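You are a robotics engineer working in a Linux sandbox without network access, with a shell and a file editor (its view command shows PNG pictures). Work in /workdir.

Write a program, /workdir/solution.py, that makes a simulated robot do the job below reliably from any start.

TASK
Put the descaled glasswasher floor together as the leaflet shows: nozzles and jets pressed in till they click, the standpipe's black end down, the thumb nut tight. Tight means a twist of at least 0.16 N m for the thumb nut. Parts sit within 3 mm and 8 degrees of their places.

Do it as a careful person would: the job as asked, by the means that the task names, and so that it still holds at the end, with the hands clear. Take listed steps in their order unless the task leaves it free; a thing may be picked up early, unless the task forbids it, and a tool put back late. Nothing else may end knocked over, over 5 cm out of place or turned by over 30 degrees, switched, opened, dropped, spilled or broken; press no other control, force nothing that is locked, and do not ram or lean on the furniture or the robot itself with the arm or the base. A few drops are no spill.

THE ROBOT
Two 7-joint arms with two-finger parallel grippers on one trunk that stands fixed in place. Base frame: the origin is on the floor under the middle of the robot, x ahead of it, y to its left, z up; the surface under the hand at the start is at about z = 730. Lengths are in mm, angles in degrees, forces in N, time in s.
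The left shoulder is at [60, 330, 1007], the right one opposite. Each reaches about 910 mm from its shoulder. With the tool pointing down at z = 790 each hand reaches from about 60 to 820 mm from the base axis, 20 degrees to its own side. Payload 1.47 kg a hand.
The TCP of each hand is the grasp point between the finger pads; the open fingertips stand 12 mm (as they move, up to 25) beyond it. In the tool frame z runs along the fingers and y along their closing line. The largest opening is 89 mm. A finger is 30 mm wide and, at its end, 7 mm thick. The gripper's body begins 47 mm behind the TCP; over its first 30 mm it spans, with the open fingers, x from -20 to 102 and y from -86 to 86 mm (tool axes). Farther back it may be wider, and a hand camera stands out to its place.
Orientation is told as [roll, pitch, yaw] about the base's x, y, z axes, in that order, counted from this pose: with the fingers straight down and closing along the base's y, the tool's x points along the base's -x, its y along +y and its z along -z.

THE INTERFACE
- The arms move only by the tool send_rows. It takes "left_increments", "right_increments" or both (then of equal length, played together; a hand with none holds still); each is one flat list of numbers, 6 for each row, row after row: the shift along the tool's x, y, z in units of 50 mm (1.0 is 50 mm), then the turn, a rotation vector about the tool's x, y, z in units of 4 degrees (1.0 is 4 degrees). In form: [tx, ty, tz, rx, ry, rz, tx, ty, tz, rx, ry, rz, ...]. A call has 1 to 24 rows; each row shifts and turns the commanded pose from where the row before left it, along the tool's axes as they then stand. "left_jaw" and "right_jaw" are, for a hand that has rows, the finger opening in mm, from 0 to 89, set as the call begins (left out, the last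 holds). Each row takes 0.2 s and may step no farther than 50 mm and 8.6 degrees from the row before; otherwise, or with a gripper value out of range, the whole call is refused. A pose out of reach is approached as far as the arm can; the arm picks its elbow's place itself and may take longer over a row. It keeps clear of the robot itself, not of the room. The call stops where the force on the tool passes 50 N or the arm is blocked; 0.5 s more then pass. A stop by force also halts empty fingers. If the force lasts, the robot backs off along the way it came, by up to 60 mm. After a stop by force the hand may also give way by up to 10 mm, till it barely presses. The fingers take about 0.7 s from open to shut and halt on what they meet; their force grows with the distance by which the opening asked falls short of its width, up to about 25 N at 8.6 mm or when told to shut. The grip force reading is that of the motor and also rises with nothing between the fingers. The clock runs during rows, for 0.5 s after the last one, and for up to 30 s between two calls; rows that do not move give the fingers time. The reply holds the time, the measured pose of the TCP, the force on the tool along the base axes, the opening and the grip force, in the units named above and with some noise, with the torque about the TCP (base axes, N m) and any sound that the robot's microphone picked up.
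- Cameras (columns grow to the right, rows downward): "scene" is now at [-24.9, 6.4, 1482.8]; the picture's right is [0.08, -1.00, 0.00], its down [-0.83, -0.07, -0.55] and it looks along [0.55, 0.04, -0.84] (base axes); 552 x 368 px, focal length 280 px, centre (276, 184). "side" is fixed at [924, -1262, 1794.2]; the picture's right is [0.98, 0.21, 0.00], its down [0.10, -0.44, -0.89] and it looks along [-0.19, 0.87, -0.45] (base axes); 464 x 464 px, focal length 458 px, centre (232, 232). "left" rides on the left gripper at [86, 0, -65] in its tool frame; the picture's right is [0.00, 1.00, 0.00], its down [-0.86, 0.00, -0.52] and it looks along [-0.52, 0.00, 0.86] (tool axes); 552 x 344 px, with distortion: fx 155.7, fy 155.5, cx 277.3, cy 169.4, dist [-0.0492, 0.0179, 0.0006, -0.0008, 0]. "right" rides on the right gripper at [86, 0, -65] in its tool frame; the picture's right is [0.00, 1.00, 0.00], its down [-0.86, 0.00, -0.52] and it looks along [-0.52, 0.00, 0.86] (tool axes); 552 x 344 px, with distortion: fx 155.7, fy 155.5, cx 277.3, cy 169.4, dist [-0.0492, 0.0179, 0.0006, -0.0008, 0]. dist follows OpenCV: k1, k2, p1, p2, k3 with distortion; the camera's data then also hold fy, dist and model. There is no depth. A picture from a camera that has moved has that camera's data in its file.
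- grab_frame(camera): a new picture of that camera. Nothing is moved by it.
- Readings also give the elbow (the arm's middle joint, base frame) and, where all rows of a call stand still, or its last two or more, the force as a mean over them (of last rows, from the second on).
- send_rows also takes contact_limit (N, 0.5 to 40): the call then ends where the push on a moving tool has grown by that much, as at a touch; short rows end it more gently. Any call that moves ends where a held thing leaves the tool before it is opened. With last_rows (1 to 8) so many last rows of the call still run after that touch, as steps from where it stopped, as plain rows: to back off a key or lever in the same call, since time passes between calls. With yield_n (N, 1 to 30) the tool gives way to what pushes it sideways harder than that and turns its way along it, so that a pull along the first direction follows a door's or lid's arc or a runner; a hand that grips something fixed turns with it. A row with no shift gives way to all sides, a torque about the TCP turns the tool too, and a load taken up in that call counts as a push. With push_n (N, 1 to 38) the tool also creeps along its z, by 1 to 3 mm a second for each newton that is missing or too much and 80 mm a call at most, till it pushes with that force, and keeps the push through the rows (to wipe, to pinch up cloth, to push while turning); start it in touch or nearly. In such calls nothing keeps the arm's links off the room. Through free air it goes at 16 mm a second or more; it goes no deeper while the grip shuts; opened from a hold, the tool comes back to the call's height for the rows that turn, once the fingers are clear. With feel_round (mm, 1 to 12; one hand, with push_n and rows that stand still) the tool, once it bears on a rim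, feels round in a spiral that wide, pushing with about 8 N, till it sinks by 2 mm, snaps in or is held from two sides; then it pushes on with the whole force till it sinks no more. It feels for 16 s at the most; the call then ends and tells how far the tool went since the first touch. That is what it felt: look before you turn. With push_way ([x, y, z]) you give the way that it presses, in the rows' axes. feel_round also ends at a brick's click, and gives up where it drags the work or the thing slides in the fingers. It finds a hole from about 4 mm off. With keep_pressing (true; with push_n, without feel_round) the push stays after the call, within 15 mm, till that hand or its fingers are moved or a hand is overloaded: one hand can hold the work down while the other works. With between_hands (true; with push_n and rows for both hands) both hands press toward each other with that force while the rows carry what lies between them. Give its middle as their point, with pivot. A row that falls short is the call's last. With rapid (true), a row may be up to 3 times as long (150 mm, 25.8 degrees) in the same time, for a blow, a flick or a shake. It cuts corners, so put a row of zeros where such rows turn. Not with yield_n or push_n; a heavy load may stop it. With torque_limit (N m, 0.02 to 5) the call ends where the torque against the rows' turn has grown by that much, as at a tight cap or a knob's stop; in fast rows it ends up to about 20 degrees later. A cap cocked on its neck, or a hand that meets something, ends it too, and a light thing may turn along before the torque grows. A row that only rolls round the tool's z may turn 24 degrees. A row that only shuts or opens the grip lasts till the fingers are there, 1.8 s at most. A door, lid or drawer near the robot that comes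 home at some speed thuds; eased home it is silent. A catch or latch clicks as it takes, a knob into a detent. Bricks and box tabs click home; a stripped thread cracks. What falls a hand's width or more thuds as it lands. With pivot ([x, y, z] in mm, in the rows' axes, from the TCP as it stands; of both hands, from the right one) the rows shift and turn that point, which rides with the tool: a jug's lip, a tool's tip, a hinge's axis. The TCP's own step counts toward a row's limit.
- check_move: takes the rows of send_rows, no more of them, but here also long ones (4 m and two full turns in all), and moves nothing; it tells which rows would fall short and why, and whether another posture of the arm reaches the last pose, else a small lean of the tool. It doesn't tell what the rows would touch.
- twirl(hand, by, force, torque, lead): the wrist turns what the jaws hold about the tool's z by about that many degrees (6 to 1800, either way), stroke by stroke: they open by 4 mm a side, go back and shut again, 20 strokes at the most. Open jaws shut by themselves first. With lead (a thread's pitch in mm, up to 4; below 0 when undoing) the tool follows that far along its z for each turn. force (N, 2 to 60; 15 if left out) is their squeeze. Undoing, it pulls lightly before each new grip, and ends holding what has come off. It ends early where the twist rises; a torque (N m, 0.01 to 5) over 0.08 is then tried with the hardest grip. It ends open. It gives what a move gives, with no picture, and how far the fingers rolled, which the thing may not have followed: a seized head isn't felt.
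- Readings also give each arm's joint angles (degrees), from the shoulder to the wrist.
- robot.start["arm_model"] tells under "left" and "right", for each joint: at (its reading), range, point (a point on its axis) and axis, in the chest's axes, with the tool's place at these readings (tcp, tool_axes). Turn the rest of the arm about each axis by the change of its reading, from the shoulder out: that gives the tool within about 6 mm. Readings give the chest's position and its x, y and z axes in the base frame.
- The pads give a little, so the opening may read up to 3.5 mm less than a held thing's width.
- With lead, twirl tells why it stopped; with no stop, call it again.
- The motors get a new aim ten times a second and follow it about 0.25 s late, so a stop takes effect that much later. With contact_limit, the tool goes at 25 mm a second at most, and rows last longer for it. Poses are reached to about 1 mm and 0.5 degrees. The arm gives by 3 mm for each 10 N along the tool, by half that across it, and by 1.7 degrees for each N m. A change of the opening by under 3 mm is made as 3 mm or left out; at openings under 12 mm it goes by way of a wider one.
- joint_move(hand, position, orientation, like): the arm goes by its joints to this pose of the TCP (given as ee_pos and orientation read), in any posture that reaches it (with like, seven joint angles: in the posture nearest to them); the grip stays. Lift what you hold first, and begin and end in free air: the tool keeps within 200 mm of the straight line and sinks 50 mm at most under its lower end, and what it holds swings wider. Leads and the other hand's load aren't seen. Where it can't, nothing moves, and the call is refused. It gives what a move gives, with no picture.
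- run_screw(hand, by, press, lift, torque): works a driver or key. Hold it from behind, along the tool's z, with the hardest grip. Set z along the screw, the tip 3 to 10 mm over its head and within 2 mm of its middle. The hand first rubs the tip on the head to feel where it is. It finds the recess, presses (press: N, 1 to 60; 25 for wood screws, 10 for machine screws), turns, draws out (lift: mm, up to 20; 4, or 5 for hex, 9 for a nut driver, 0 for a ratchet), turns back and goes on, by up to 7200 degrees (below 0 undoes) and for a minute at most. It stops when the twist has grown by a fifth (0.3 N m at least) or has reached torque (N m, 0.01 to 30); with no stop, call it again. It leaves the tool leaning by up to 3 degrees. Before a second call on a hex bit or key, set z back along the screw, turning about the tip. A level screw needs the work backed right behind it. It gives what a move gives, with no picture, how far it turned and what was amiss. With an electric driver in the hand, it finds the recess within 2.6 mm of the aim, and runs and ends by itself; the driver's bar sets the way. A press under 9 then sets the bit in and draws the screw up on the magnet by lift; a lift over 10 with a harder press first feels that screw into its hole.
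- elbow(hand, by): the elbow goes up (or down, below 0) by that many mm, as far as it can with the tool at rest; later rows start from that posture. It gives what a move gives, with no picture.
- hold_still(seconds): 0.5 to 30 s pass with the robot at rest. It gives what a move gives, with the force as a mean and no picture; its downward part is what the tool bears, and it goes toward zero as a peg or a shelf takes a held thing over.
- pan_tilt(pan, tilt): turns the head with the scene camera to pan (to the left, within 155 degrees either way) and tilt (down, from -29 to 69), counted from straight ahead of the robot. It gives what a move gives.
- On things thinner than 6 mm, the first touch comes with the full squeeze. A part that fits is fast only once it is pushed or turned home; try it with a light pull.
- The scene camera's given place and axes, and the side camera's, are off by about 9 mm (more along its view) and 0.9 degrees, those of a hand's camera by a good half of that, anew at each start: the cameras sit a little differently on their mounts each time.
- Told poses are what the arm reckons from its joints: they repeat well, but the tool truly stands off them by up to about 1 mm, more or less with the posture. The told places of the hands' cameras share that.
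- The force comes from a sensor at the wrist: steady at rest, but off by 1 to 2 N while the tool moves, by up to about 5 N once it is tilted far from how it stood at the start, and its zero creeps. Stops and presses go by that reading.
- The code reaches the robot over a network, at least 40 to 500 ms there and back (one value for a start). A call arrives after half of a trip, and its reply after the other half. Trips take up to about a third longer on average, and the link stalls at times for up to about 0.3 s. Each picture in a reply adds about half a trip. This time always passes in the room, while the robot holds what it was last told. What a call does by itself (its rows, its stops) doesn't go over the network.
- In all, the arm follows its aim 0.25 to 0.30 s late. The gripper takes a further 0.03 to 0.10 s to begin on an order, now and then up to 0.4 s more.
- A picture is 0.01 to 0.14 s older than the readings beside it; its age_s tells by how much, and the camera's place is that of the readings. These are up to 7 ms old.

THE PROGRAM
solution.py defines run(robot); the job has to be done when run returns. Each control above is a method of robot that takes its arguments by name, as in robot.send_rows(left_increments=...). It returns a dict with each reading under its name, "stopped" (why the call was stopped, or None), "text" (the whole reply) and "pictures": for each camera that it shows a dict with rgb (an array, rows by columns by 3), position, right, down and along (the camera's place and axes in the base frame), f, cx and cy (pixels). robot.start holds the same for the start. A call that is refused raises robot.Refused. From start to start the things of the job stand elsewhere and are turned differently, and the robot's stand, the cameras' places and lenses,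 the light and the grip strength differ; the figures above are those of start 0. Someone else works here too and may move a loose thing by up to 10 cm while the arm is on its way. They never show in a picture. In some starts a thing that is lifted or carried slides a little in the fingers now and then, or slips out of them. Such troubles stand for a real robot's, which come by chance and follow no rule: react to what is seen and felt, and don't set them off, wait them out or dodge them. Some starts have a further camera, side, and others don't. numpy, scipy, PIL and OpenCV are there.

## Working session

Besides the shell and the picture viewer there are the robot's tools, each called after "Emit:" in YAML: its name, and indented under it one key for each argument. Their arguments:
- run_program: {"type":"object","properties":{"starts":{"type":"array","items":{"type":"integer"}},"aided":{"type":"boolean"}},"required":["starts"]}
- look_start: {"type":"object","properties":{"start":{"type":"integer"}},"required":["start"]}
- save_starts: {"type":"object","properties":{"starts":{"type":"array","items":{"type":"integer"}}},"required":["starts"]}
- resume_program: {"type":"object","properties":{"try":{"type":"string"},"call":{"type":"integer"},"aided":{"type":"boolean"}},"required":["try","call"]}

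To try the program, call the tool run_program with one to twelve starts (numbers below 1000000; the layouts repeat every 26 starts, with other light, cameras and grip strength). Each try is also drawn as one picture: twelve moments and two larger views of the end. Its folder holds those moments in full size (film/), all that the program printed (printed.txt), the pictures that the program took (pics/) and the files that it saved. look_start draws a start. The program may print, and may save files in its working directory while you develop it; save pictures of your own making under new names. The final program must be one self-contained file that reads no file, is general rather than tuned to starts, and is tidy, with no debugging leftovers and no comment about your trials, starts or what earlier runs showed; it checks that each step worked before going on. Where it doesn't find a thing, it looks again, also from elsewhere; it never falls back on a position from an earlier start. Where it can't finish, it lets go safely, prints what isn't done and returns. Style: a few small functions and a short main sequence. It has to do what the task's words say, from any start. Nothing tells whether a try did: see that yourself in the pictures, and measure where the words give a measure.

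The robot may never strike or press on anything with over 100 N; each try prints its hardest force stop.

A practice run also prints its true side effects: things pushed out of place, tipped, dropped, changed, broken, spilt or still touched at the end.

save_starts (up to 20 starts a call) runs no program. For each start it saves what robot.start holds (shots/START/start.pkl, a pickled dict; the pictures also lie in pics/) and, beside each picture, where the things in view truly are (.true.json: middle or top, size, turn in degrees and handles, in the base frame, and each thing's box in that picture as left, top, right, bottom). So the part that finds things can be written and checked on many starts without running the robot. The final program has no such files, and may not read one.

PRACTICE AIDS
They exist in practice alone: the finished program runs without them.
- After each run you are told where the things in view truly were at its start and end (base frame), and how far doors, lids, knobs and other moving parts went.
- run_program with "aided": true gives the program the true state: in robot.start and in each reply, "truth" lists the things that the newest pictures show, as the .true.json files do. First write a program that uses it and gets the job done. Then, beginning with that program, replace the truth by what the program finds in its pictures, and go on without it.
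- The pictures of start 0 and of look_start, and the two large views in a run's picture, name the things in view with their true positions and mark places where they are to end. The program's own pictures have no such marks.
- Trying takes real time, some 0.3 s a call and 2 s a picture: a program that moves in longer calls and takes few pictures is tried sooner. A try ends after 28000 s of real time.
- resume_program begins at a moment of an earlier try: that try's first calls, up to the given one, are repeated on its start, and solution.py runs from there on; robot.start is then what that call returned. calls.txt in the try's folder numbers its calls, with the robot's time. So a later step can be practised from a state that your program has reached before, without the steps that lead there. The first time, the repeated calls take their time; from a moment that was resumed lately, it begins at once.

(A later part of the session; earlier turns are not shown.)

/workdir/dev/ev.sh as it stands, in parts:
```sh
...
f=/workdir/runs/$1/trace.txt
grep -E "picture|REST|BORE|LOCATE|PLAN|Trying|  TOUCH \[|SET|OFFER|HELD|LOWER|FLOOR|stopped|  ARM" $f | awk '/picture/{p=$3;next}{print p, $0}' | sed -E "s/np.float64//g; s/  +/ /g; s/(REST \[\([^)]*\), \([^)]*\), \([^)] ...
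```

Emit:
run_program:
  starts: [52,53,54,55,56,57,58,85,60,61,74,76]

```text
start 52: the program ran to its end; ended at 1307 s after 783 calls; force stops 0; side effects: none; picture: runs/033_start52/film.png
truly, at the start (base frame, mm): glasswasher floor middle [465.0, 50.0, 799.0], turned -90.0 degrees; filter cup middle [341.0, -155.0, 750.0], turned -20.0 degrees; strainer lid middle [313.0, -319.0, 741.0], turned 163.0 degrees; filter cup middle [644.0, -157.0, 750.0], turned -60.0 degrees; strainer lid middle [592.0, -375.0, 741.0], turned 153.0 degrees; standpipe middle [507.0, -170.0, 759.0], turned 11.0 degrees; bearing bush middle [663.0, -34.0, 737.0], turned 78.0 degrees; wash arm middle [472.0, 266.0, 739.0], turned -3.0 degrees; spacer middle [399.0, -237.0, 737.0], turned 19.0 degrees; rinse arm middle [482.0, 343.0, 738.0], turned 1.0 degrees; thrust washer middle [622.0, -298.0, 734.0], turned -62.0 degrees; wash nozzle middle [440.0, 533.0, 740.0], turned 162.0 degrees; wash nozzle middle [619.0, 470.0, 740.0], turned 173.0 degrees; wash nozzle middle [310.0, 503.0, 740.0], turned -26.0 degrees; wash nozzle middle [597.0, 524.0, 740.0], turned -41.0 degrees; rinse jet middle [314.0, 362.0, 737.0], turned -102.0 degrees
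truly, at the end (base frame, mm): glasswasher floor middle [465.0, 50.0, 799.0], turned -90.0 degrees; filter cup middle [380.0, 149.0, 757.0], turned 12.0 degrees; strainer lid middle [381.0, 149.0, 781.0], turned -136.0 degrees; filter cup middle [380.0, -50.0, 757.0], turned -29.0 degrees; strainer lid middle [379.0, -50.0, 781.0], turned -162.0 degrees; standpipe middle [550.0, -40.0, 766.0], turned 24.0 degrees; wash arm middle [464.0, 50.0, 809.0], turned -89.0 degrees; spacer middle [465.0, 50.0, 825.0], turned 69.0 degrees; rinse arm middle [465.0, 50.0, 840.0], turned -1.0 degrees; thrust washer middle [465.0, 50.0, 853.0], turned -47.0 degrees; wash nozzle middle [463.0, 165.0, 816.0], turned 133.0 degrees; wash nozzle middle [465.0, -10.0, 816.0], turned -67.0 degrees; wash nozzle middle [464.0, 110.0, 816.0], turned -101.0 degrees; wash nozzle middle [466.0, -65.0, 816.0], turned -54.0 degrees; rinse jet middle [410.0, 52.0, 847.0], turned 178.0 degrees; rinse jet middle [353.0, 53.0, 847.0], turned 178.0 degrees

start 53: the program ran to its end; ended at 1888 s after 915 calls; force stops 0; side effects: none; picture: runs/033_start53/film.png
truly, at the start (base frame, mm): glasswasher floor middle [615.0, 50.0, 799.0], turned -90.0 degrees; filter cup middle [512.0, -177.0, 750.0], turned 142.0 degrees; strainer lid middle [747.0, -227.0, 741.0], turned 22.0 degrees; filter cup middle [601.0, -165.0, 750.0], turned 7.0 degrees; strainer lid middle [638.0, -349.0, 741.0], turned 43.0 degrees; standpipe middle [675.0, -452.0, 759.0], turned 82.0 degrees; bearing bush middle [432.0, -98.0, 737.0], turned -155.0 degrees; wash arm middle [576.0, 264.0, 739.0], turned -2.0 degrees; spacer middle [774.0, -134.0, 737.0], turned 13.0 degrees; rinse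 arm middle [615.0, 333.0, 738.0], turned 0.0 degrees; thrust washer middle [763.0, -425.0, 734.0], turned 155.0 degrees; wash nozzle middle [857.0, 411.0, 740.0], turned -116.0 degrees; wash nozzle middle [488.0, 517.0, 740.0], turned 75.0 degrees; wash nozzle middle [744.0, 542.0, 740.0], turned 85.0 degrees; wash nozzle middle [766.0, 452.0, 740.0], turned 18.0 degrees; rinse jet middle [533.0, 499.0, 737.0], turned 126.0 degrees
truly, at the end (base frame, mm): glasswasher floor middle [615.0, 50.0, 799.0], turned -90.0 degrees; filter cup middle [530.0, 150.0, 757.0], turned 114.0 degrees; strainer lid middle [530.0, 150.0, 781.0], turned 52.0 degrees; filter cup middle [530.0, -51.0, 757.0], turned 20.0 degrees; strainer lid middle [529.0, -51.0, 781.0], turned 73.0 degrees; standpipe middle [700.0, -41.0, 766.0], turned 132.0 degrees; bearing bush middle [615.0, 50.0, 792.0], turned -163.0 degrees; wash arm middle [615.0, 50.0, 809.0], turned -90.0 degrees; rinse arm middle [615.0, 49.0, 840.0], turned -1.0 degrees; thrust washer middle [614.0, 50.0, 853.0], turned -160.0 degrees; wash nozzle middle [616.0, -10.0, 816.0], turned -116.0 degrees; wash nozzle middle [615.0, 110.0, 816.0], turned 61.0 degrees; wash nozzle middle [615.0, 165.0, 816.0], turned 70.0 degrees; wash nozzle middle [616.0, -65.0, 816.0], turned 4.0 degrees; rinse jet middle [560.0, 50.0, 847.0], turned -175.0 degrees; rinse jet middle [727.0, 48.0, 847.0], turned -174.0 degrees
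Trying again: the filter cup is not where it was
Trying again: the rinse arm slipped out of the fingers
Trying again: the fingers met something at the jet

start 54: the program ran to its end; ended at 1469 s after 819 calls; force stops 0; side effects: none; picture: runs/033_start54/film.png
truly, at the start (base frame, mm): glasswasher floor middle [658.0, -9.0, 799.0], turned -88.0 degrees; filter cup middle [711.0, -441.0, 750.0], turned -69.0 degrees; strainer lid middle [594.0, -459.0, 741.0], turned 148.0 degrees; filter cup middle [568.0, -237.0, 750.0], turned -72.0 degrees; strainer lid middle [461.0, -260.0, 741.0], turned -17.0 degrees; standpipe middle [559.0, -314.0, 759.0], turned -46.0 degrees; bearing bush middle [667.0, -214.0, 737.0], turned 113.0 degrees; wash arm middle [626.0, 205.0, 739.0], turned -1.0 degrees; spacer middle [830.0, -349.0, 737.0], turned 104.0 degrees; rinse arm middle [578.0, 268.0, 738.0], turned 2.0 degrees; thrust washer middle [736.0, -327.0, 734.0], turned -2.0 degrees; wash nozzle middle [670.0, 553.0, 740.0], turned 103.0 degrees; wash nozzle middle [593.0, 494.0, 740.0], turned 118.0 degrees; wash nozzle middle [639.0, 481.0, 740.0], turned 140.0 degrees; rinse jet middle [464.0, 361.0, 737.0], turned -98.0 degrees; rinse jet middle [426.0, 372.0, 737.0], turned 12.0 degrees
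truly, at the end (base frame, mm): glasswasher floor middle [658.0, -9.0, 799.0], turned -88.0 degrees; filter cup middle [569.0, 88.0, 757.0], turned -7.0 degrees; strainer lid middle [569.0, 87.0, 781.0], turned -152.0 degrees; filter cup middle [578.0, -112.0, 757.0], turned -89.0 degrees; strainer lid middle [577.0, -111.0, 781.0], turned -2.0 degrees; standpipe middle [747.0, -95.0, 766.0], turned -30.0 degrees; bearing bush middle [658.0, -8.0, 792.0], turned 124.0 degrees; wash arm middle [658.0, -8.0, 809.0], turned -86.0 degrees; spacer middle [658.0, -8.0, 825.0], turned 135.0 degrees; rinse arm middle [658.0, -9.0, 840.0], turned 2.0 degrees; thrust washer middle [659.0, -9.0, 853.0], turned 28.0 degrees; wash nozzle middle [663.0, -68.0, 816.0], turned 79.0 degrees; wash nozzle middle [654.0, 52.0, 816.0], turned 106.0 degrees; wash nozzle middle [667.0, -123.0, 816.0], turned 146.0 degrees; wash nozzle middle [650.0, 107.0, 816.0], turned 129.0 degrees; rinse jet middle [770.0, -6.0, 847.0], turned 173.0 degrees
Trying again: the filter cup is not where it was

start 55: the program ran to its end; ended at 1675 s after 794 calls; force stops 0; side effects: none; picture: runs/033_start55/film.png
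truly, at the start (base frame, mm): glasswasher floor middle [515.0, 80.0, 799.0], turned 0.0 degrees; filter cup middle [495.0, -257.0, 750.0], turned -118.0 degrees; strainer lid middle [577.0, -371.0, 741.0], turned 176.0 degrees; filter cup middle [487.0, -357.0, 750.0], turned 11.0 degrees; strainer lid middle [503.0, -151.0, 741.0], turned -75.0 degrees; standpipe middle [421.0, -348.0, 759.0], turned 87.0 degrees; bearing bush middle [605.0, -198.0, 737.0], turned -9.0 degrees; wash arm middle [739.0, 150.0, 739.0], turned -84.0 degrees; spacer middle [429.0, -166.0, 737.0], turned 108.0 degrees; rinse arm middle [527.0, 295.0, 738.0], turned 0.0 degrees; thrust washer middle [491.0, -424.0, 734.0], turned 162.0 degrees; wash nozzle middle [472.0, 354.0, 740.0], turned -123.0 degrees; wash nozzle middle [623.0, 365.0, 740.0], turned 92.0 degrees; wash nozzle middle [760.0, 458.0, 740.0], turned 28.0 degrees; wash nozzle middle [727.0, 528.0, 740.0], turned 34.0 degrees; rinse jet middle [572.0, 540.0, 737.0], turned 46.0 degrees
truly, at the end (base frame, mm): glasswasher floor middle [514.0, 79.0, 799.0], turned 0.0 degrees; filter cup middle [415.0, -6.0, 757.0], turned -88.0 degrees; strainer lid middle [613.0, -7.0, 781.0], turned -157.0 degrees; filter cup middle [614.0, -6.0, 757.0], turned 45.0 degrees; strainer lid middle [415.0, -5.0, 781.0], turned -38.0 degrees; standpipe middle [605.0, 164.0, 766.0], turned -151.0 degrees; bearing bush middle [514.0, 79.0, 792.0], turned 29.0 degrees; wash arm middle [514.0, 79.0, 809.0], turned 1.0 degrees; spacer middle [515.0, 78.0, 825.0], turned 109.0 degrees; rinse arm middle [514.0, 79.0, 840.0], turned -89.0 degrees; thrust washer middle [515.0, 79.0, 853.0], turned -169.0 degrees; wash nozzle middle [454.0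, 78.0, 816.0], turned -31.0 degrees; wash nozzle middle [574.0, 79.0, 816.0], turned -101.0 degrees; wash nozzle middle [629.0, 80.0, 816.0], turned 104.0 degrees; wash nozzle middle [399.0, 78.0, 816.0], turned 109.0 degrees; rinse jet middle [515.0, 24.0, 847.0], turned 97.0 degrees
Trying again: the fingers missed the strainer lid

start 56: the program ran to its end; ended at 1590 s after 806 calls; force stops 0; side effects: none; picture: runs/033_start56/film.png
truly, at the start (base frame, mm): glasswasher floor middle [550.0, -41.0, 799.0], turned -89.0 degrees; filter cup middle [623.0, -343.0, 750.0], turned 109.0 degrees; strainer lid middle [726.0, -505.0, 741.0], turned 150.0 degrees; filter cup middle [569.0, -260.0, 750.0], turned 9.0 degrees; strainer lid middle [519.0, -521.0, 741.0], turned -102.0 degrees; standpipe middle [791.0, -425.0, 759.0], turned 8.0 degrees; bearing bush middle [441.0, -266.0, 737.0], turned 180.0 degrees; wash arm middle [536.0, 159.0, 739.0], turned 1.0 degrees; spacer middle [471.0, -422.0, 737.0], turned 119.0 degrees; rinse arm middle [565.0, 233.0, 738.0], turned 0.0 degrees; thrust washer middle [588.0, -414.0, 734.0], turned 11.0 degrees; wash nozzle middle [401.0, 275.0, 740.0], turned -114.0 degrees; wash nozzle middle [366.0, 54.0, 740.0], turned -33.0 degrees; wash nozzle middle [742.0, -15.0, 740.0], turned -71.0 degrees; wash nozzle middle [761.0, 398.0, 740.0], turned -61.0 degrees; rinse jet middle [527.0, 435.0, 737.0], turned -121.0 degrees
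truly, at the end (base frame, mm): glasswasher floor middle [550.0, -41.0, 799.0], turned -89.0 degrees; filter cup middle [463.0, 57.0, 757.0], turned 151.0 degrees; strainer lid middle [467.0, -143.0, 781.0], turned -165.0 degrees; filter cup middle [468.0, -143.0, 757.0], turned -31.0 degrees; strainer lid middle [463.0, 57.0, 781.0], turned -27.0 degrees; standpipe middle [638.0, -129.0, 766.0], turned 10.0 degrees; bearing bush middle [550.0, -41.0, 792.0], turned -163.0 degrees; wash arm middle [550.0, -41.0, 809.0], turned -90.0 degrees; spacer middle [549.0, -41.0, 825.0], turned 154.0 degrees; rinse arm middle [549.0, -41.0, 840.0], turned 0.0 degrees; thrust washer middle [549.0, -41.0, 853.0], turned 41.0 degrees; wash nozzle middle [550.0, 19.0, 816.0], turned -99.0 degrees; wash nozzle middle [550.0, -101.0, 816.0], turned -38.0 degrees; wash nozzle middle [550.0, -156.0, 816.0], turned -44.0 degrees; rinse jet middle [604.0, -41.0, 847.0], turned -154.0 degrees; rinse jet middle [661.0, -41.0, 847.0], turned -173.0 degrees
Trying again: the filter cup is not where it was

start 57: the program ran to its end; ended at 1434 s after 808 calls; force stops 0; side effects: none; picture: runs/033_start57/film.png
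truly, at the start (base frame, mm): glasswasher floor middle [638.0, 43.0, 799.0], turned -90.0 degrees; filter cup middle [732.0, -188.0, 750.0], turned -73.0 degrees; strainer lid middle [650.0, -338.0, 741.0], turned 165.0 degrees; filter cup middle [482.0, -294.0, 750.0], turned -86.0 degrees; strainer lid middle [849.0, -233.0, 741.0], turned -170.0 degrees; standpipe middle [555.0, -198.0, 759.0], turned 13.0 degrees; bearing bush middle [616.0, -223.0, 737.0], turned -143.0 degrees; wash arm middle [609.0, 265.0, 739.0], turned -4.0 degrees; spacer middle [713.0, -370.0, 737.0], turned -71.0 degrees; rinse arm middle [633.0, 348.0, 738.0], turned -2.0 degrees; thrust washer middle [462.0, -162.0, 734.0], turned -51.0 degrees; wash nozzle middle [448.0, 524.0, 740.0], turned 121.0 degrees; wash nozzle middle [458.0, 371.0, 740.0], turned 170.0 degrees; wash nozzle middle [539.0, 551.0, 740.0], turned 40.0 degrees; wash nozzle middle [786.0, 569.0, 740.0], turned 30.0 degrees; rinse jet middle [455.0, 433.0, 737.0], turned 155.0 degrees
truly, at the end (base frame, mm): glasswasher floor middle [638.0, 43.0, 799.0], turned -90.0 degrees; filter cup middle [554.0, 144.0, 757.0], turned -43.0 degrees; strainer lid middle [552.0, -56.0, 781.0], turned -165.0 degrees; filter cup middle [552.0, -56.0, 757.0], turned -54.0 degrees; strainer lid middle [554.0, 144.0, 781.0], turned -155.0 degrees; standpipe middle [723.0, -47.0, 766.0], turned 27.0 degrees; bearing bush middle [638.0, 43.0, 792.0], turned -132.0 degrees; wash arm middle [639.0, 44.0, 809.0], turned -91.0 degrees; spacer middle [638.0, 44.0, 825.0], turned -34.0 degrees; rinse arm middle [638.0, 43.0, 840.0], turned -1.0 degrees; thrust washer middle [638.0, 43.0, 853.0], turned -22.0 degrees; wash nozzle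 middle [640.0, 159.0, 816.0], turned 91.0 degrees; wash nozzle middle [639.0, 104.0, 816.0], turned 168.0 degrees; wash nozzle middle [637.0, -71.0, 816.0], turned 10.0 degrees; wash nozzle middle [638.0, -16.0, 816.0], turned 17.0 degrees; rinse jet middle [526.0, 45.0, 847.0], turned -172.0 degrees
Trying again: the fingers missed the wash arm

start 58: the program ran to its end; ended at 1462 s after 806 calls; force stops 0; side effects: none; picture: runs/033_start58/film.png
truly, at the start (base frame, mm): glasswasher floor middle [503.0, 5.0, 799.0], turned 3.0 degrees; filter cup middle [492.0, -470.0, 750.0], turned 176.0 degrees; strainer lid middle [440.0, -342.0, 741.0], turned 145.0 degrees; filter cup middle [649.0, -256.0, 750.0], turned 133.0 degrees; strainer lid middle [729.0, -385.0, 741.0], turned -150.0 degrees; standpipe middle [453.0, -234.0, 759.0], turned 59.0 degrees; bearing bush middle [375.0, -245.0, 737.0], turned -156.0 degrees; wash arm middle [544.0, 206.0, 739.0], turned 6.0 degrees; spacer middle [666.0, -185.0, 737.0], turned -177.0 degrees; rinse arm middle [509.0, 278.0, 738.0], turned 0.0 degrees; thrust washer middle [356.0, -364.0, 734.0], turned -50.0 degrees; wash nozzle middle [452.0, 470.0, 740.0], turned 66.0 degrees; wash nozzle middle [721.0, 458.0, 740.0], turned 179.0 degrees; wash nozzle middle [499.0, 322.0, 740.0], turned -82.0 degrees; wash nozzle middle [502.0, 502.0, 740.0], turned 101.0 degrees; rinse jet middle [328.0, 412.0, 737.0], turned -153.0 degrees
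truly, at the end (base frame, mm): glasswasher floor middle [502.0, 4.0, 799.0], turned 2.0 degrees; filter cup middle [407.0, -85.0, 757.0], turned -136.0 degrees; strainer lid middle [407.0, -85.0, 781.0], turned 175.0 degrees; filter cup middle [605.0, -77.0, 757.0], turned 162.0 degrees; strainer lid middle [605.0, -77.0, 781.0], turned -121.0 degrees; standpipe middle [589.0, 93.0, 766.0], turned 90.0 degrees; bearing bush middle [502.0, 4.0, 792.0], turned -116.0 degrees; wash arm middle [502.0, 4.0, 809.0], turned 1.0 degrees; spacer middle [503.0, 4.0, 825.0], turned -167.0 degrees; rinse arm middle [502.0, 4.0, 840.0], turned -86.0 degrees; thrust washer middle [502.0, 4.0, 853.0], turned -15.0 degrees; wash nozzle middle [442.0, 3.0, 816.0], turned 97.0 degrees; wash nozzle middle [387.0, 2.0, 816.0], turned -105.0 degrees; wash nozzle middle [562.0, 5.0, 816.0], turned 100.0 degrees; wash nozzle middle [617.0, 6.0, 816.0], turned 177.0 degrees; rinse jet middle [506.0, -51.0, 847.0], turned 104.0 degrees

start 85: the program ran to its end; ended at 1615 s after 774 calls; force stops 0; side effects: none; picture: runs/033_start85/film.png
truly, at the start (base frame, mm): glasswasher floor middle [694.0, -11.0, 799.0], turned -175.0 degrees; filter cup middle [613.0, -255.0, 750.0], turned -177.0 degrees; strainer lid middle [461.0, -444.0, 741.0], turned -5.0 degrees; filter cup middle [805.0, -217.0, 750.0], turned 45.0 degrees; strainer lid middle [600.0, -380.0, 741.0], turned 167.0 degrees; standpipe middle [548.0, -278.0, 759.0], turned -154.0 degrees; bearing bush middle [864.0, -440.0, 737.0], turned -70.0 degrees; wash arm middle [642.0, 209.0, 739.0], turned -5.0 degrees; spacer middle [707.0, -245.0, 737.0], turned 0.0 degrees; rinse arm middle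 [601.0, 292.0, 738.0], turned 3.0 degrees; thrust washer middle [523.0, -204.0, 734.0], turned 169.0 degrees; wash nozzle middle [669.0, 475.0, 740.0], turned -151.0 degrees; wash nozzle middle [790.0, 384.0, 740.0], turned 86.0 degrees; wash nozzle middle [498.0, 502.0, 740.0], turned 3.0 degrees; wash nozzle middle [593.0, 534.0, 740.0], turned -74.0 degrees; rinse jet middle [444.0, 360.0, 737.0], turned 149.0 degrees
truly, at the end (base frame, mm): glasswasher floor middle [694.0, -11.0, 799.0], turned -175.0 degrees; filter cup middle [587.0, 66.0, 757.0], turned -163.0 degrees; strainer lid middle [588.0, 66.0, 781.0], turned 40.0 degrees; filter cup middle [786.0, 83.0, 757.0], turned 31.0 degrees; strainer lid middle [787.0, 84.0, 781.0], turned 152.0 degrees; standpipe middle [611.0, -103.0, 766.0], turned -140.0 degrees; bearing bush middle [693.0, -11.0, 792.0], turned 17.0 degrees; wash arm middle [694.0, -11.0, 809.0], turned 4.0 degrees; spacer middle [693.0, -10.0, 825.0], turned 5.0 degrees; rinse arm middle [694.0, -11.0, 840.0], turned -83.0 degrees; thrust washer middle [694.0, -10.0, 853.0], turned 155.0 degrees; wash nozzle middle [634.0, -15.0, 816.0], turned -89.0 degrees; wash nozzle middle [579.0, -19.0, 816.0], turned 178.0 degrees; wash nozzle middle [809.0, -3.0, 816.0], turned 8.0 degrees; wash nozzle middle [754.0, -7.0, 816.0], turned 50.0 degrees; rinse jet middle [701.0, -65.0, 847.0], turned 92.0 degrees

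start 60: the program ran to its end; ended at 1435 s after 858 calls; force stops 0; side effects: none; picture: runs/033_start60/film.png
truly, at the start (base frame, mm): glasswasher floor middle [666.0, 43.0, 799.0], turned -91.0 degrees; filter cup middle [805.0, -257.0, 750.0], turned -5.0 degrees; strainer lid middle [613.0, -348.0, 741.0], turned -111.0 degrees; filter cup middle [741.0, -416.0, 750.0], turned -163.0 degrees; strainer lid middle [586.0, -169.0, 741.0], turned -71.0 degrees; standpipe middle [856.0, -124.0, 759.0], turned -86.0 degrees; bearing bush middle [605.0, -243.0, 737.0], turned -83.0 degrees; wash arm middle [693.0, 253.0, 739.0], turned -3.0 degrees; spacer middle [522.0, -307.0, 737.0], turned 83.0 degrees; rinse arm middle [649.0, 324.0, 738.0], turned 0.0 degrees; thrust washer middle [704.0, -314.0, 734.0], turned 75.0 degrees; wash nozzle middle [726.0, 546.0, 740.0], turned 146.0 degrees; wash nozzle middle [844.0, 511.0, 740.0], turned -178.0 degrees; wash nozzle middle [621.0, 556.0, 740.0], turned -135.0 degrees; rinse jet middle [516.0, 431.0, 737.0], turned -173.0 degrees; rinse jet middle [487.0, 270.0, 737.0], turned -67.0 degrees
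truly, at the end (base frame, mm): glasswasher floor middle [666.0, 43.0, 799.0], turned -91.0 degrees; filter cup middle [583.0, 145.0, 757.0], turned 38.0 degrees; strainer lid middle [583.0, 145.0, 781.0], turned -50.0 degrees; filter cup middle [578.0, -55.0, 757.0], turned -134.0 degrees; strainer lid middle [578.0, -54.0, 781.0], turned -56.0 degrees; standpipe middle [749.0, -49.0, 766.0], turned -15.0 degrees; wash arm middle [666.0, 44.0, 809.0], turned -90.0 degrees; rinse arm middle [666.0, 43.0, 840.0], turned -2.0 degrees; wash nozzle middle [666.0, -16.0, 816.0], turned -167.0 degrees; wash nozzle middle [666.0, 104.0, 816.0], turned 133.0 degrees; wash nozzle middle [667.0, -71.0, 816.0], turned 168.0 degrees; wash nozzle middle [666.0, 159.0, 816.0], turned -151.0 degrees; rinse jet middle [721.0, 41.0, 847.0], turned -168.0 degrees; rinse jet middle [778.0, 39.0, 847.0], turned -180.0 degrees; rinse jet middle [611.0, 45.0, 847.0], turned -161.0 degrees; rinse jet middle [554.0, 47.0, 847.0], turned -154.0 degrees
Trying again: the strainer lid is not where it was
Trying again: the washer slipped out of the fingers

start 61: the program ran to its end; ended at 1499 s after 844 calls; force stops 0; side effects: none; picture: runs/033_start61/film.png
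truly, at the start (base frame, mm): glasswasher floor middle [692.0, -94.0, 799.0], turned 0.0 degrees; filter cup middle [494.0, -194.0, 750.0], turned -175.0 degrees; strainer lid middle [621.0, -302.0, 741.0], turned -78.0 degrees; filter cup middle [810.0, -307.0, 750.0], turned -116.0 degrees; strainer lid middle [525.0, -475.0, 741.0], turned -163.0 degrees; standpipe middle [595.0, -392.0, 759.0], turned -45.0 degrees; bearing bush middle [657.0, -391.0, 737.0], turned -165.0 degrees; wash arm middle [663.0, 107.0, 739.0], turned -174.0 degrees; spacer middle [545.0, -274.0, 737.0], turned 29.0 degrees; rinse arm middle [665.0, 233.0, 738.0], turned 0.0 degrees; thrust washer middle [691.0, -292.0, 734.0], turned 117.0 degrees; wash nozzle middle [665.0, 509.0, 740.0], turned -129.0 degrees; wash nozzle middle [622.0, 187.0, 740.0], turned 4.0 degrees; rinse jet middle [488.0, 359.0, 737.0], turned 13.0 degrees; rinse jet middle [655.0, 460.0, 737.0], turned -168.0 degrees; thumb nut middle [605.0, -496.0, 738.0], turned -155.0 degrees
truly, at the end (base frame, mm): glasswasher floor middle [692.0, -94.0, 799.0], turned 0.0 degrees; filter cup middle [591.0, -179.0, 757.0], turned -176.0 degrees; strainer lid middle [792.0, -179.0, 781.0], turned -33.0 degrees; filter cup middle [791.0, -179.0, 757.0], turned -92.0 degrees; strainer lid middle [591.0, -178.0, 781.0], turned -133.0 degrees; standpipe middle [782.0, -10.0, 766.0], turned -59.0 degrees; bearing bush middle [691.0, -94.0, 792.0], turned -153.0 degrees; wash arm middle [692.0, -94.0, 809.0], turned -178.0 degrees; spacer middle [691.0, -94.0, 825.0], turned -7.0 degrees; rinse arm middle [692.0, -94.0, 840.0], turned -89.0 degrees; thrust washer middle [692.0, -95.0, 853.0], turned 106.0 degrees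; wash nozzle middle [577.0, -98.0, 816.0], turned -129.0 degrees; rinse jet middle [693.0, -149.0, 847.0], turned 88.0 degrees; thumb nut middle [692.0, -94.0, 866.0], turned -119.0 degrees; nozzle holder middle [660.0, 335.0, 737.0], turned -90.0 degrees; player front shell middle [525.0, 746.0, 737.0], turned 0.0 degrees
Trying again: the fingers missed the jet

start 74: the program ran to its end; ended at 1325 s after 563 calls; force stops 0; side effects: none; picture: runs/033_start74/film.png
truly, at the start (base frame, mm): glasswasher floor middle [444.0, -74.0, 799.0], turned 93.0 degrees; filter cup middle [433.0, -302.0, 750.0], turned -166.0 degrees; strainer lid middle [542.0, -407.0, 741.0], turned 94.0 degrees; filter cup middle [296.0, -369.0, 750.0], turned -65.0 degrees; strainer lid middle [655.0, -240.0, 741.0], turned -148.0 degrees; standpipe middle [538.0, -325.0, 759.0], turned -26.0 degrees; bearing bush middle [386.0, -474.0, 737.0], turned 171.0 degrees; wash arm middle [559.0, 158.0, 739.0], turned -7.0 degrees; spacer middle [567.0, -556.0, 737.0], turned -56.0 degrees; rinse arm middle [465.0, 233.0, 738.0], turned 0.0 degrees; thrust washer middle [623.0, -376.0, 734.0], turned -150.0 degrees; wash nozzle middle [575.0, 397.0, 740.0], turned -170.0 degrees; wash nozzle middle [292.0, 365.0, 740.0], turned -84.0 degrees; wash nozzle middle [314.0, 277.0, 740.0], turned -172.0 degrees; wash nozzle middle [571.0, 490.0, 740.0], turned -37.0 degrees; rinse jet middle [448.0, 494.0, 737.0], turned 30.0 degrees
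truly, at the end (base frame, mm): glasswasher floor middle [508.0, -52.0, 799.0], turned 93.0 degrees; filter cup middle [598.0, -148.0, 757.0], turned -150.0 degrees; strainer lid middle [598.0, -148.0, 781.0], turned 123.0 degrees; filter cup middle [588.0, 53.0, 757.0], turned -16.0 degrees; strainer lid middle [588.0, 54.0, 781.0], turned -178.0 degrees; standpipe middle [419.0, 34.0, 766.0], turned 21.0 degrees; bearing bush middle [508.0, -51.0, 792.0], turned -93.0 degrees; wash arm middle [559.0, 157.0, 739.0], turned -7.0 degrees; spacer middle [567.0, -556.0, 737.0], turned -56.0 degrees; rinse arm middle [465.0, 233.0, 738.0], turned 0.0 degrees; thrust washer middle [623.0, -376.0, 734.0], turned -150.0 degrees; wash nozzle middle [575.0, 397.0, 740.0], turned -170.0 degrees; wash nozzle middle [292.0, 365.0, 740.0], turned -84.0 degrees; wash nozzle middle [314.0, 277.0, 740.0], turned -172.0 degrees; wash nozzle middle [571.0, 490.0, 740.0], turned -37.0 degrees; rinse jet middle [448.0, 494.0, 737.0], turned 30.0 degrees
Trying again: the wash arm slipped out of the fingers
Trying again: the wash arm slipped out of the fingers
Trying again: the wash arm is not where it was
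Trying again: the wash arm is not where it was
Trying again: the wash arm is not where it was
Trying again: the wash arm is not where it was
Trying again: the fingers missed the wash arm
Trying again: the wash arm is not where it was
Stopped, as the wash arm gave too much trouble. Not fitted: wash arm, nozzle, nozzle, nozzle, nozzle, spacer, rinse arm, jet, jet, jet, jet, washer, thumb nut

start 76: the program ran to its end; ended at 1617 s after 810 calls; force stops 0; side effects: none; picture: runs/033_start76/film.png
truly, at the start (base frame, mm): glasswasher floor middle [615.0, 45.0, 799.0], turned -91.0 degrees; filter cup middle [509.0, -350.0, 750.0], turned 85.0 degrees; strainer lid middle [595.0, -406.0, 741.0], turned 133.0 degrees; filter cup middle [488.0, -263.0, 750.0], turned -177.0 degrees; strainer lid middle [726.0, -424.0, 741.0], turned 99.0 degrees; standpipe middle [548.0, -282.0, 759.0], turned 87.0 degrees; bearing bush middle [700.0, -172.0, 737.0], turned -89.0 degrees; wash arm middle [623.0, 252.0, 739.0], turned -6.0 degrees; spacer middle [799.0, -287.0, 737.0], turned 9.0 degrees; rinse arm middle [636.0, 339.0, 738.0], turned 3.0 degrees; thrust washer middle [437.0, -111.0, 734.0], turned -151.0 degrees; wash nozzle middle [516.0, 517.0, 740.0], turned 178.0 degrees; wash nozzle middle [444.0, 292.0, 740.0], turned 138.0 degrees; wash nozzle middle [641.0, 562.0, 740.0], turned 159.0 degrees; rinse jet middle [446.0, 409.0, 737.0], turned 121.0 degrees; rinse jet middle [484.0, 574.0, 737.0], turned 149.0 degrees
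truly, at the end (base frame, mm): glasswasher floor middle [615.0, 45.0, 799.0], turned -91.0 degrees; filter cup middle [528.0, -52.0, 757.0], turned 114.0 degrees; strainer lid middle [528.0, -53.0, 781.0], turned 178.0 degrees; filter cup middle [532.0, 148.0, 757.0], turned -148.0 degrees; strainer lid middle [532.0, 148.0, 781.0], turned 141.0 degrees; standpipe middle [698.0, -47.0, 766.0], turned 117.0 degrees; bearing bush middle [616.0, 45.0, 792.0], turned -62.0 degrees; wash arm middle [615.0, 45.0, 809.0], turned -91.0 degrees; spacer middle [615.0, 45.0, 825.0], turned 42.0 degrees; rinse arm middle [615.0, 44.0, 840.0], turned -2.0 degrees; wash nozzle middle [616.0, 105.0, 816.0], turned 118.0 degrees; wash nozzle middle [617.0, 160.0, 816.0], turned 137.0 degrees; wash nozzle middle [614.0, -15.0, 816.0], turned -151.0 degrees; wash nozzle middle [614.0, -70.0, 816.0], turned 159.0 degrees; rinse jet middle [670.0, 42.0, 847.0], turned -172.0 degrees; rinse jet middle [727.0, 41.0, 847.0], turned -177.0 degrees
Trying again: the fingers missed the strainer lid
```

```bash
cd /workdir/dev; grep -vE "WAY|picture" ../runs/033_start74/trace.txt | awk '/DONE bush/{f=1} f' | head -90 | sed -E 's/ J \[[^]]*\] ez [0-9]+//; s/np.float64//g; s/; the commanded pose.*//' | cut -c1-210; grep -E "CAL|REFLOOR" ../runs/033_start74/trace.txt | cut -c1-90
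```

```text
DONE bush 6 clock 135.7 443.3
  . l 446.8 [545.88 149.26 817.1 ] h31 [  8. -13.] F [1.  0.5 0.1] w 70.0 
  . l 448.1 [544.98 148.96 817.5 ] h31 [  8. -13.] F [0.8 0.  0.2] w 70.0 
  LOCATE wash arm 0 [558.   158.29 173.02] [0.63] 730.0
PLANS [(2.1)]
PLAN wash arm 0 left lean 0 h 353 gap 16 0.7 ((1.4), 0, (0, 0), 260)
  . l 451.0 [558.18 157.86 812.6 ] h-7 [-0. -0.] F [0.6 0.  0.1] w 60.0 
  . l 452.3 [557.68 157.86 811.9 ] h-7 [-0. -0.] F [ 0.3 -0.2 -0.1] w 60.0 
  LOCATE wash arm 0 [558.26 158.39 173.03] [0.74] 730.0
  . l 454.1 [557.78 157.16 787.  ] h-7 [-0.  0.] F [ 0.2 -0.4  0.3] w 60.0 
  . l 456.2 [558.08 157.26 756.9 ] h-7 [-0.  0.] F [ 0.4 -0.3  0.3] w 60.0 
  . l 457.9 [557.98 157.36 757.1 ] h-7 [ 0. -0.] F [ 0.3 -0.3 -0.1] w 44.0 
  . l 459.5 [557.98 157.66 807.9 ] h-7 [-0.  0.] F [ 0.6 -0.1 -0.1] w 16.0 ['stopped in row 2 (left hand): the held thing left the tool
Trying again: the wash arm slipped out of the fingers
  . l 462.0 [558.68 157.56 847.7 ] h-7 [-0.  0.] F [ 0.2 -0.3  0. ] w 0.0 
  . l 465.5 [ 399.78  450.26 1000.  ] h-0 [ 0. -0.] F [ 0.2 -0.3  0.1] w 0.0 
  . l 467.8 [399.88 449.86 999.5 ] h-0 [-0. -0.] F [ 0.3 -0.2  0. ] w 0.0 
  . l 471.3 [470.38 500.76 956.3 ] h-90 [-0.  0.] F [ 0.3 -0.2  0.3] w 88.8 
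  . l 472.7 [469.98 500.56 956.2 ] h-90 [0. 0.] F [ 0.1 -0.4  0.2] w 88.8 
  . l 475.1 [470.58 409.86 955.  ] h-90 [-30.  -0.] F [ 0.6 -0.8 -0.1] w 88.8 
  . l 476.4 [470.58 410.16 955.2 ] h-90 [-30.  -0.] F [ 0.8 -0.9  0. ] w 88.8 
  . l 479.3 [469.68 129.96 954.7 ] h-90 [-30.  -0.] F [ 0.6 -0.7  0.3] w 88.8 
  . l 480.6 [469.58 130.16 954.8 ] h-90 [-30.  -0.] F [ 0.7 -1.1  0. ] w 88.8 
  . l 484.9 [399.78 451.06 999.9 ] h0 [-0. -0.] F [ 0.6 -0.1 -0.1] w 88.8 
  . r 489.2 [ 469.57 -500.47  955.7 ] h90 [0. 0.] F [ 0.5  0.9 -0.4] w 88.8 
  . r 490.5 [ 469.67 -500.37  955.7 ] h90 [0. 0.] F [ 0.5  0.8 -0.3] w 88.8 
  . r 492.9 [ 470.07 -410.47  955.8 ] h90 [30. -0.] F [ 0.7  0.9 -0.7] w 88.8 
  . r 494.2 [ 469.97 -410.67  955.8 ] h90 [30.  0.] F [ 0.7  0.9 -0.7] w 88.8 
  . r 497.2 [ 469.67 -130.17  955.8 ] h90 [30.  0.] F [ 1.   0.7 -0.5] w 88.8 
  . r 498.5 [ 469.57 -130.17  955.8 ] h90 [30. -0.] F [ 0.7  0.9 -0.6] w 88.8 
  . r 503.0 [ 398.97 -450.97  999.9 ] h0 [-0. -0.] F [ 0.7  0.6 -0.4] w 88.8 
REFLOOR [-0.29 -0.62 -0.23] [0.   0.74 0.82 0.   0.92 0.87]
  . l 506.9 [558.58 158.76 885.5 ] h51 [12. -9.] F [0.6 0.2 0.2] w 70.0 
  . l 508.2 [558.58 159.26 885.6 ] h51 [ 12. -10.] F [0.7 0.3 0.1] w 70.0 
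  . l 514.1 [558.38 156.86 886.5 ] h-89 [-15.  -0.] F [ 0.4 -0.5 -0.1] w 70.0 
  . l 515.5 [558.28 156.76 886.4 ] h-89 [-15.  -0.] F [ 0.4 -0.6  0. ] w 70.0 
LEAF [ 724. -132.   -1.] 0.56
RACK [460. 336.   0.] 0.61
STOCK 13 of 13 arm(464,234) 0.75/0.22 arm(558,154) 0.51/0.26 washer(622,-376) 0.75/0.23 nut(392,-414) 0.64/0.17 nozzle(314,278) 0.53/0.25 jet(384,176) 0.49/0.00 nozzle(574,398) 0.49/0.25 jet(324,140) 0.45/0.00 
  . l 550.5 [544.28 145.76 818.2 ] h31 [  8. -13.] F [ 0.8 -0.2  0.1] w 70.0 
  . l 551.8 [544.28 146.16 818.  ] h30 [  8. -13.] F [ 0.9 -0.1  0.3] w 70.0 
  LOCATE wash arm 0 [557.88 154.29 172.31] [0.66] 730.0
PLANS [(4.8)]
PLAN wash arm 0 right lean 10 h 352 gap 16 3.1 ((1.7), 10, (0, 0), 80)
  . l 555.2 [399.78 450.66 999.8 ] h-0 [-0. -0.] F [ 0.3 -0.3  0. ] w 70.0 
  . r 559.2 [556.37 154.53 865.7 ] h-8 [ -1. -10.] F [ 0.9  0.4 -0.2] w 60.0 
  . r 560.5 [556.97 154.63 815.3 ] h-8 [ -1. -10.] F [0.7 0.5 0.1] w 60.0 
  . r 561.8 [556.97 154.63 815.6 ] h-8 [ -1. -10.] F [ 0.5  0.5 -0.1] w 60.0 
  LOCATE wash arm 0 [556.38 154.77 172.49] [0.73] 730.0
  . r 563.7 [554.97 155.33 790.1 ] h-7 [ -1. -10.] F [ 0.4  0.5 -0.8] w 60.0 
  . r 566.0 [555.07 155.33 760.4 ] h-7 [ -1. -10.] F [ 0.5  0.2 -0.1] w 60.0 
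  . r 568.1 [555.17 155.23 760.6 ] h-7 [ -1. -10.] F [0.6 0.3 0. ] w 44.0 
  . r 569.5 [555.67 154.53 810.  ] h-7 [ -1. -10.] F [ 0.9  0.7 -1.2] w 39.2 
Trying again: the wash arm slipped out of the fingers
  . r 570.2 [555.57 154.73 810.9 ] h-7 [ -1. -10.] F [ 0.6  0.8 -0.4] w 0.0 ['stopped in row 1 (right hand): the held thing left the tool
  . r 571.5 [554.87 153.93 859.6 ] h-7 [ -1. -10.] F [ 0.5  0.3 -1.5] w 0.0 
  . r 576.2 [ 400.77 -449.17  998.8 ] h0 [ 0. -0.] F [ 0.5  0.8 -0.5] w 0.0 
  . l 579.7 [530.28 500.16 954.5 ] h-90 [-0. -0.] F [ 0.4 -0.1 -0.1] w 88.8 
  . l 581.0 [529.88 499.86 954.3 ] h-90 [-0. -0.] F [ 0.3 -0.2 -0.2] w 88.8 
  . l 583.5 [530.48 409.26 955.  ] h-90 [-30.  -0.] F [ 0.6 -1.2  0.1] w 88.8 
  . l 584.8 [530.48 409.66 955.1 ] h-90 [-30.  -0.] F [ 0.7 -1.2  0. ] w 88.8 
  . l 587.7 [530.38 130.06 955.5 ] h-90 [-30.  -0.] F [ 0.6 -1.  -0.5] w 88.8 
  . l 589.0 [530.18 130.06 955.6 ] h-90 [-30.  -0.] F [ 0.6 -1.1 -0.3] w 88.8 
  . l 593.4 [399.58 450.36 999.3 ] h0 [-1. -0.] F [ 0.2 -0.5 -0.2] w 88.8 
  . r 597.6 [ 529.97 -499.87  955.6 ] h90 [0. 0.] F [ 0.8  0.8 -0.6] w 88.8 
  . r 598.9 [ 529.97 -499.87  955.4 ] h90 [0. 0.] F [ 0.8  0.7 -0.5] w 88.8 
  . r 601.4 [ 530.87 -409.77  955.9 ] h90 [30.  0.] F [ 0.9  0.6 -0.2] w 88.8 
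  . r 602.7 [ 529.97 -410.47  955.3 ] h90 [30. -0.] F [ 0.8  0.8 -0.6] w 88.8 
  . r 605.5 [ 530.47 -130.47  954.3 ] h90 [30.  0.] F [ 0.8  0.6 -0.5] w 88.8 
  . r 606.9 [ 530.27 -130.77  954.5 ] h90 [30. -0.] F [ 0.7  0.8 -0.4] w 88.8 
  . r 611.2 [ 399.27 -449.97  999.6 ] h-0 [ 0. -0.] F [ 0.5  0.9 -0.2] w 88.8 
REFLOOR [-0.34 -0.52 -0.24] [0.   0.73 0.79 0.   0.88 0.85]
  . l 614.7 [558.28 154.16 885.  ] h51 [12. -9.] F [ 0.6 -0.3  0.1] w 70.0 
  . l 616.0 [557.98 155.06 885.  ] h51 [ 11. -10.] F [0.6 0.  0.2] w 70.0 
  . l 621.7 [556.78 152.96 885.6 ] h-90 [-15.  -0.] F [ 0.4 -0.7 -0.3] w 70.0 
  . l 623.0 [556.78 153.06 885.4 ] h-89 [-15.  -0.] F [ 0.5 -0.5 -0.3] w 70.0 
  . l 626.4 [666.18 -55.24 893.8 ] h-32 [ -8. -13.] F [ 1.1 -0.2 -0.2] w 70.0 
  . l 627.7 [665.58 -56.14 894.3 ] h-32 [ -8. -13.] F [ 1.  -0.5  0. ] w 70.0 
  . l 630.9 [401.38 176.66 895.  ] h-63 [-13.  -7.] F [ 0.7 -0.8 -0.1] w 70.0 
  . l 632.3 [401.88 176.96 895.2 ] h-63 [-13.  -7.] F [ 0.9 -0.8 -0.1] w 70.0 
LEAF [ 722. -134.   -1.] 0.53
RACK [460. 336.   0.] 0.57
STOCK 13 of 13 arm(464,234) 0.74/0.24 arm(544,160) 0.46/0.26 washer(622,-376) 0.87/0.18 nut(392,-414) 0.71/0.18 nozzle(574,398) 0.63/0.22 nozzle(570,490) 0.62/0.22 jet(324,140) 0.50/0.00 jet(448,494) 0.49/0.00 
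  . l 661.1 [530.48 151.36 817.  ] h31 [  8. -13.] F [ 0.8  0.1 -0.1] w 70.0 
  . l 662.4 [529.98 151.46 817.  ] h31 [  7. -13.] F [ 0.5 -0.3  0.1] w 70.0 
  LOCATE wash arm 0 [542.11 158.91 173.25] [0.34] 730.0
Trying again: the wash arm is not where it was
  . l 665.5 [520.88 146.96 855.7 ] h31 [  7. -13.] F [ 0.7  0.1 -0.1] w 70.0 
  . l 668.0 [ 400.68  450.36 1000.9 ] h-0 [-0. -0.] F [ 0.5 -0.7  0.3] w 70.0 
  . l 669.7 [ 399.68  450.26 1000.  ] h0 [0. 0.] F [ 0.6 -0.4 -0.2] w 70.0 
CAL [507.52 -50.59  93.13  -0.68  -2.39   4.4   -0.04  -0.17  -0.09   0.1    0.18   0.36  
REFLOOR [-0.29 -0.62 -0.23] [0.   0.74 0.82 0.   0.92 0.87]
REFLOOR [-0.34 -0.52 -0.24] [0.   0.73 0.79 0.   0.88 0.85]
REFLOOR [-0.06 -0.47 -0.27] [0.   0.76 0.82 0.   0.87 0.84]
REFLOOR [-0.24 -0.45 -0.25] [0.   0.74 0.81 0.   0.88 0.85]
REFLOOR [-0.12 -0.52 -0.22] [0.   0.76 0.81 0.   0.89 0.86]
REFLOOR [-0.22 -0.31 -0.24] [0.   0.69 0.82 0.   0.85 0.86]
REFLOOR [-0.28 -0.43 -0.22] [0.   0.76 0.82 0.   0.89 0.85]
```

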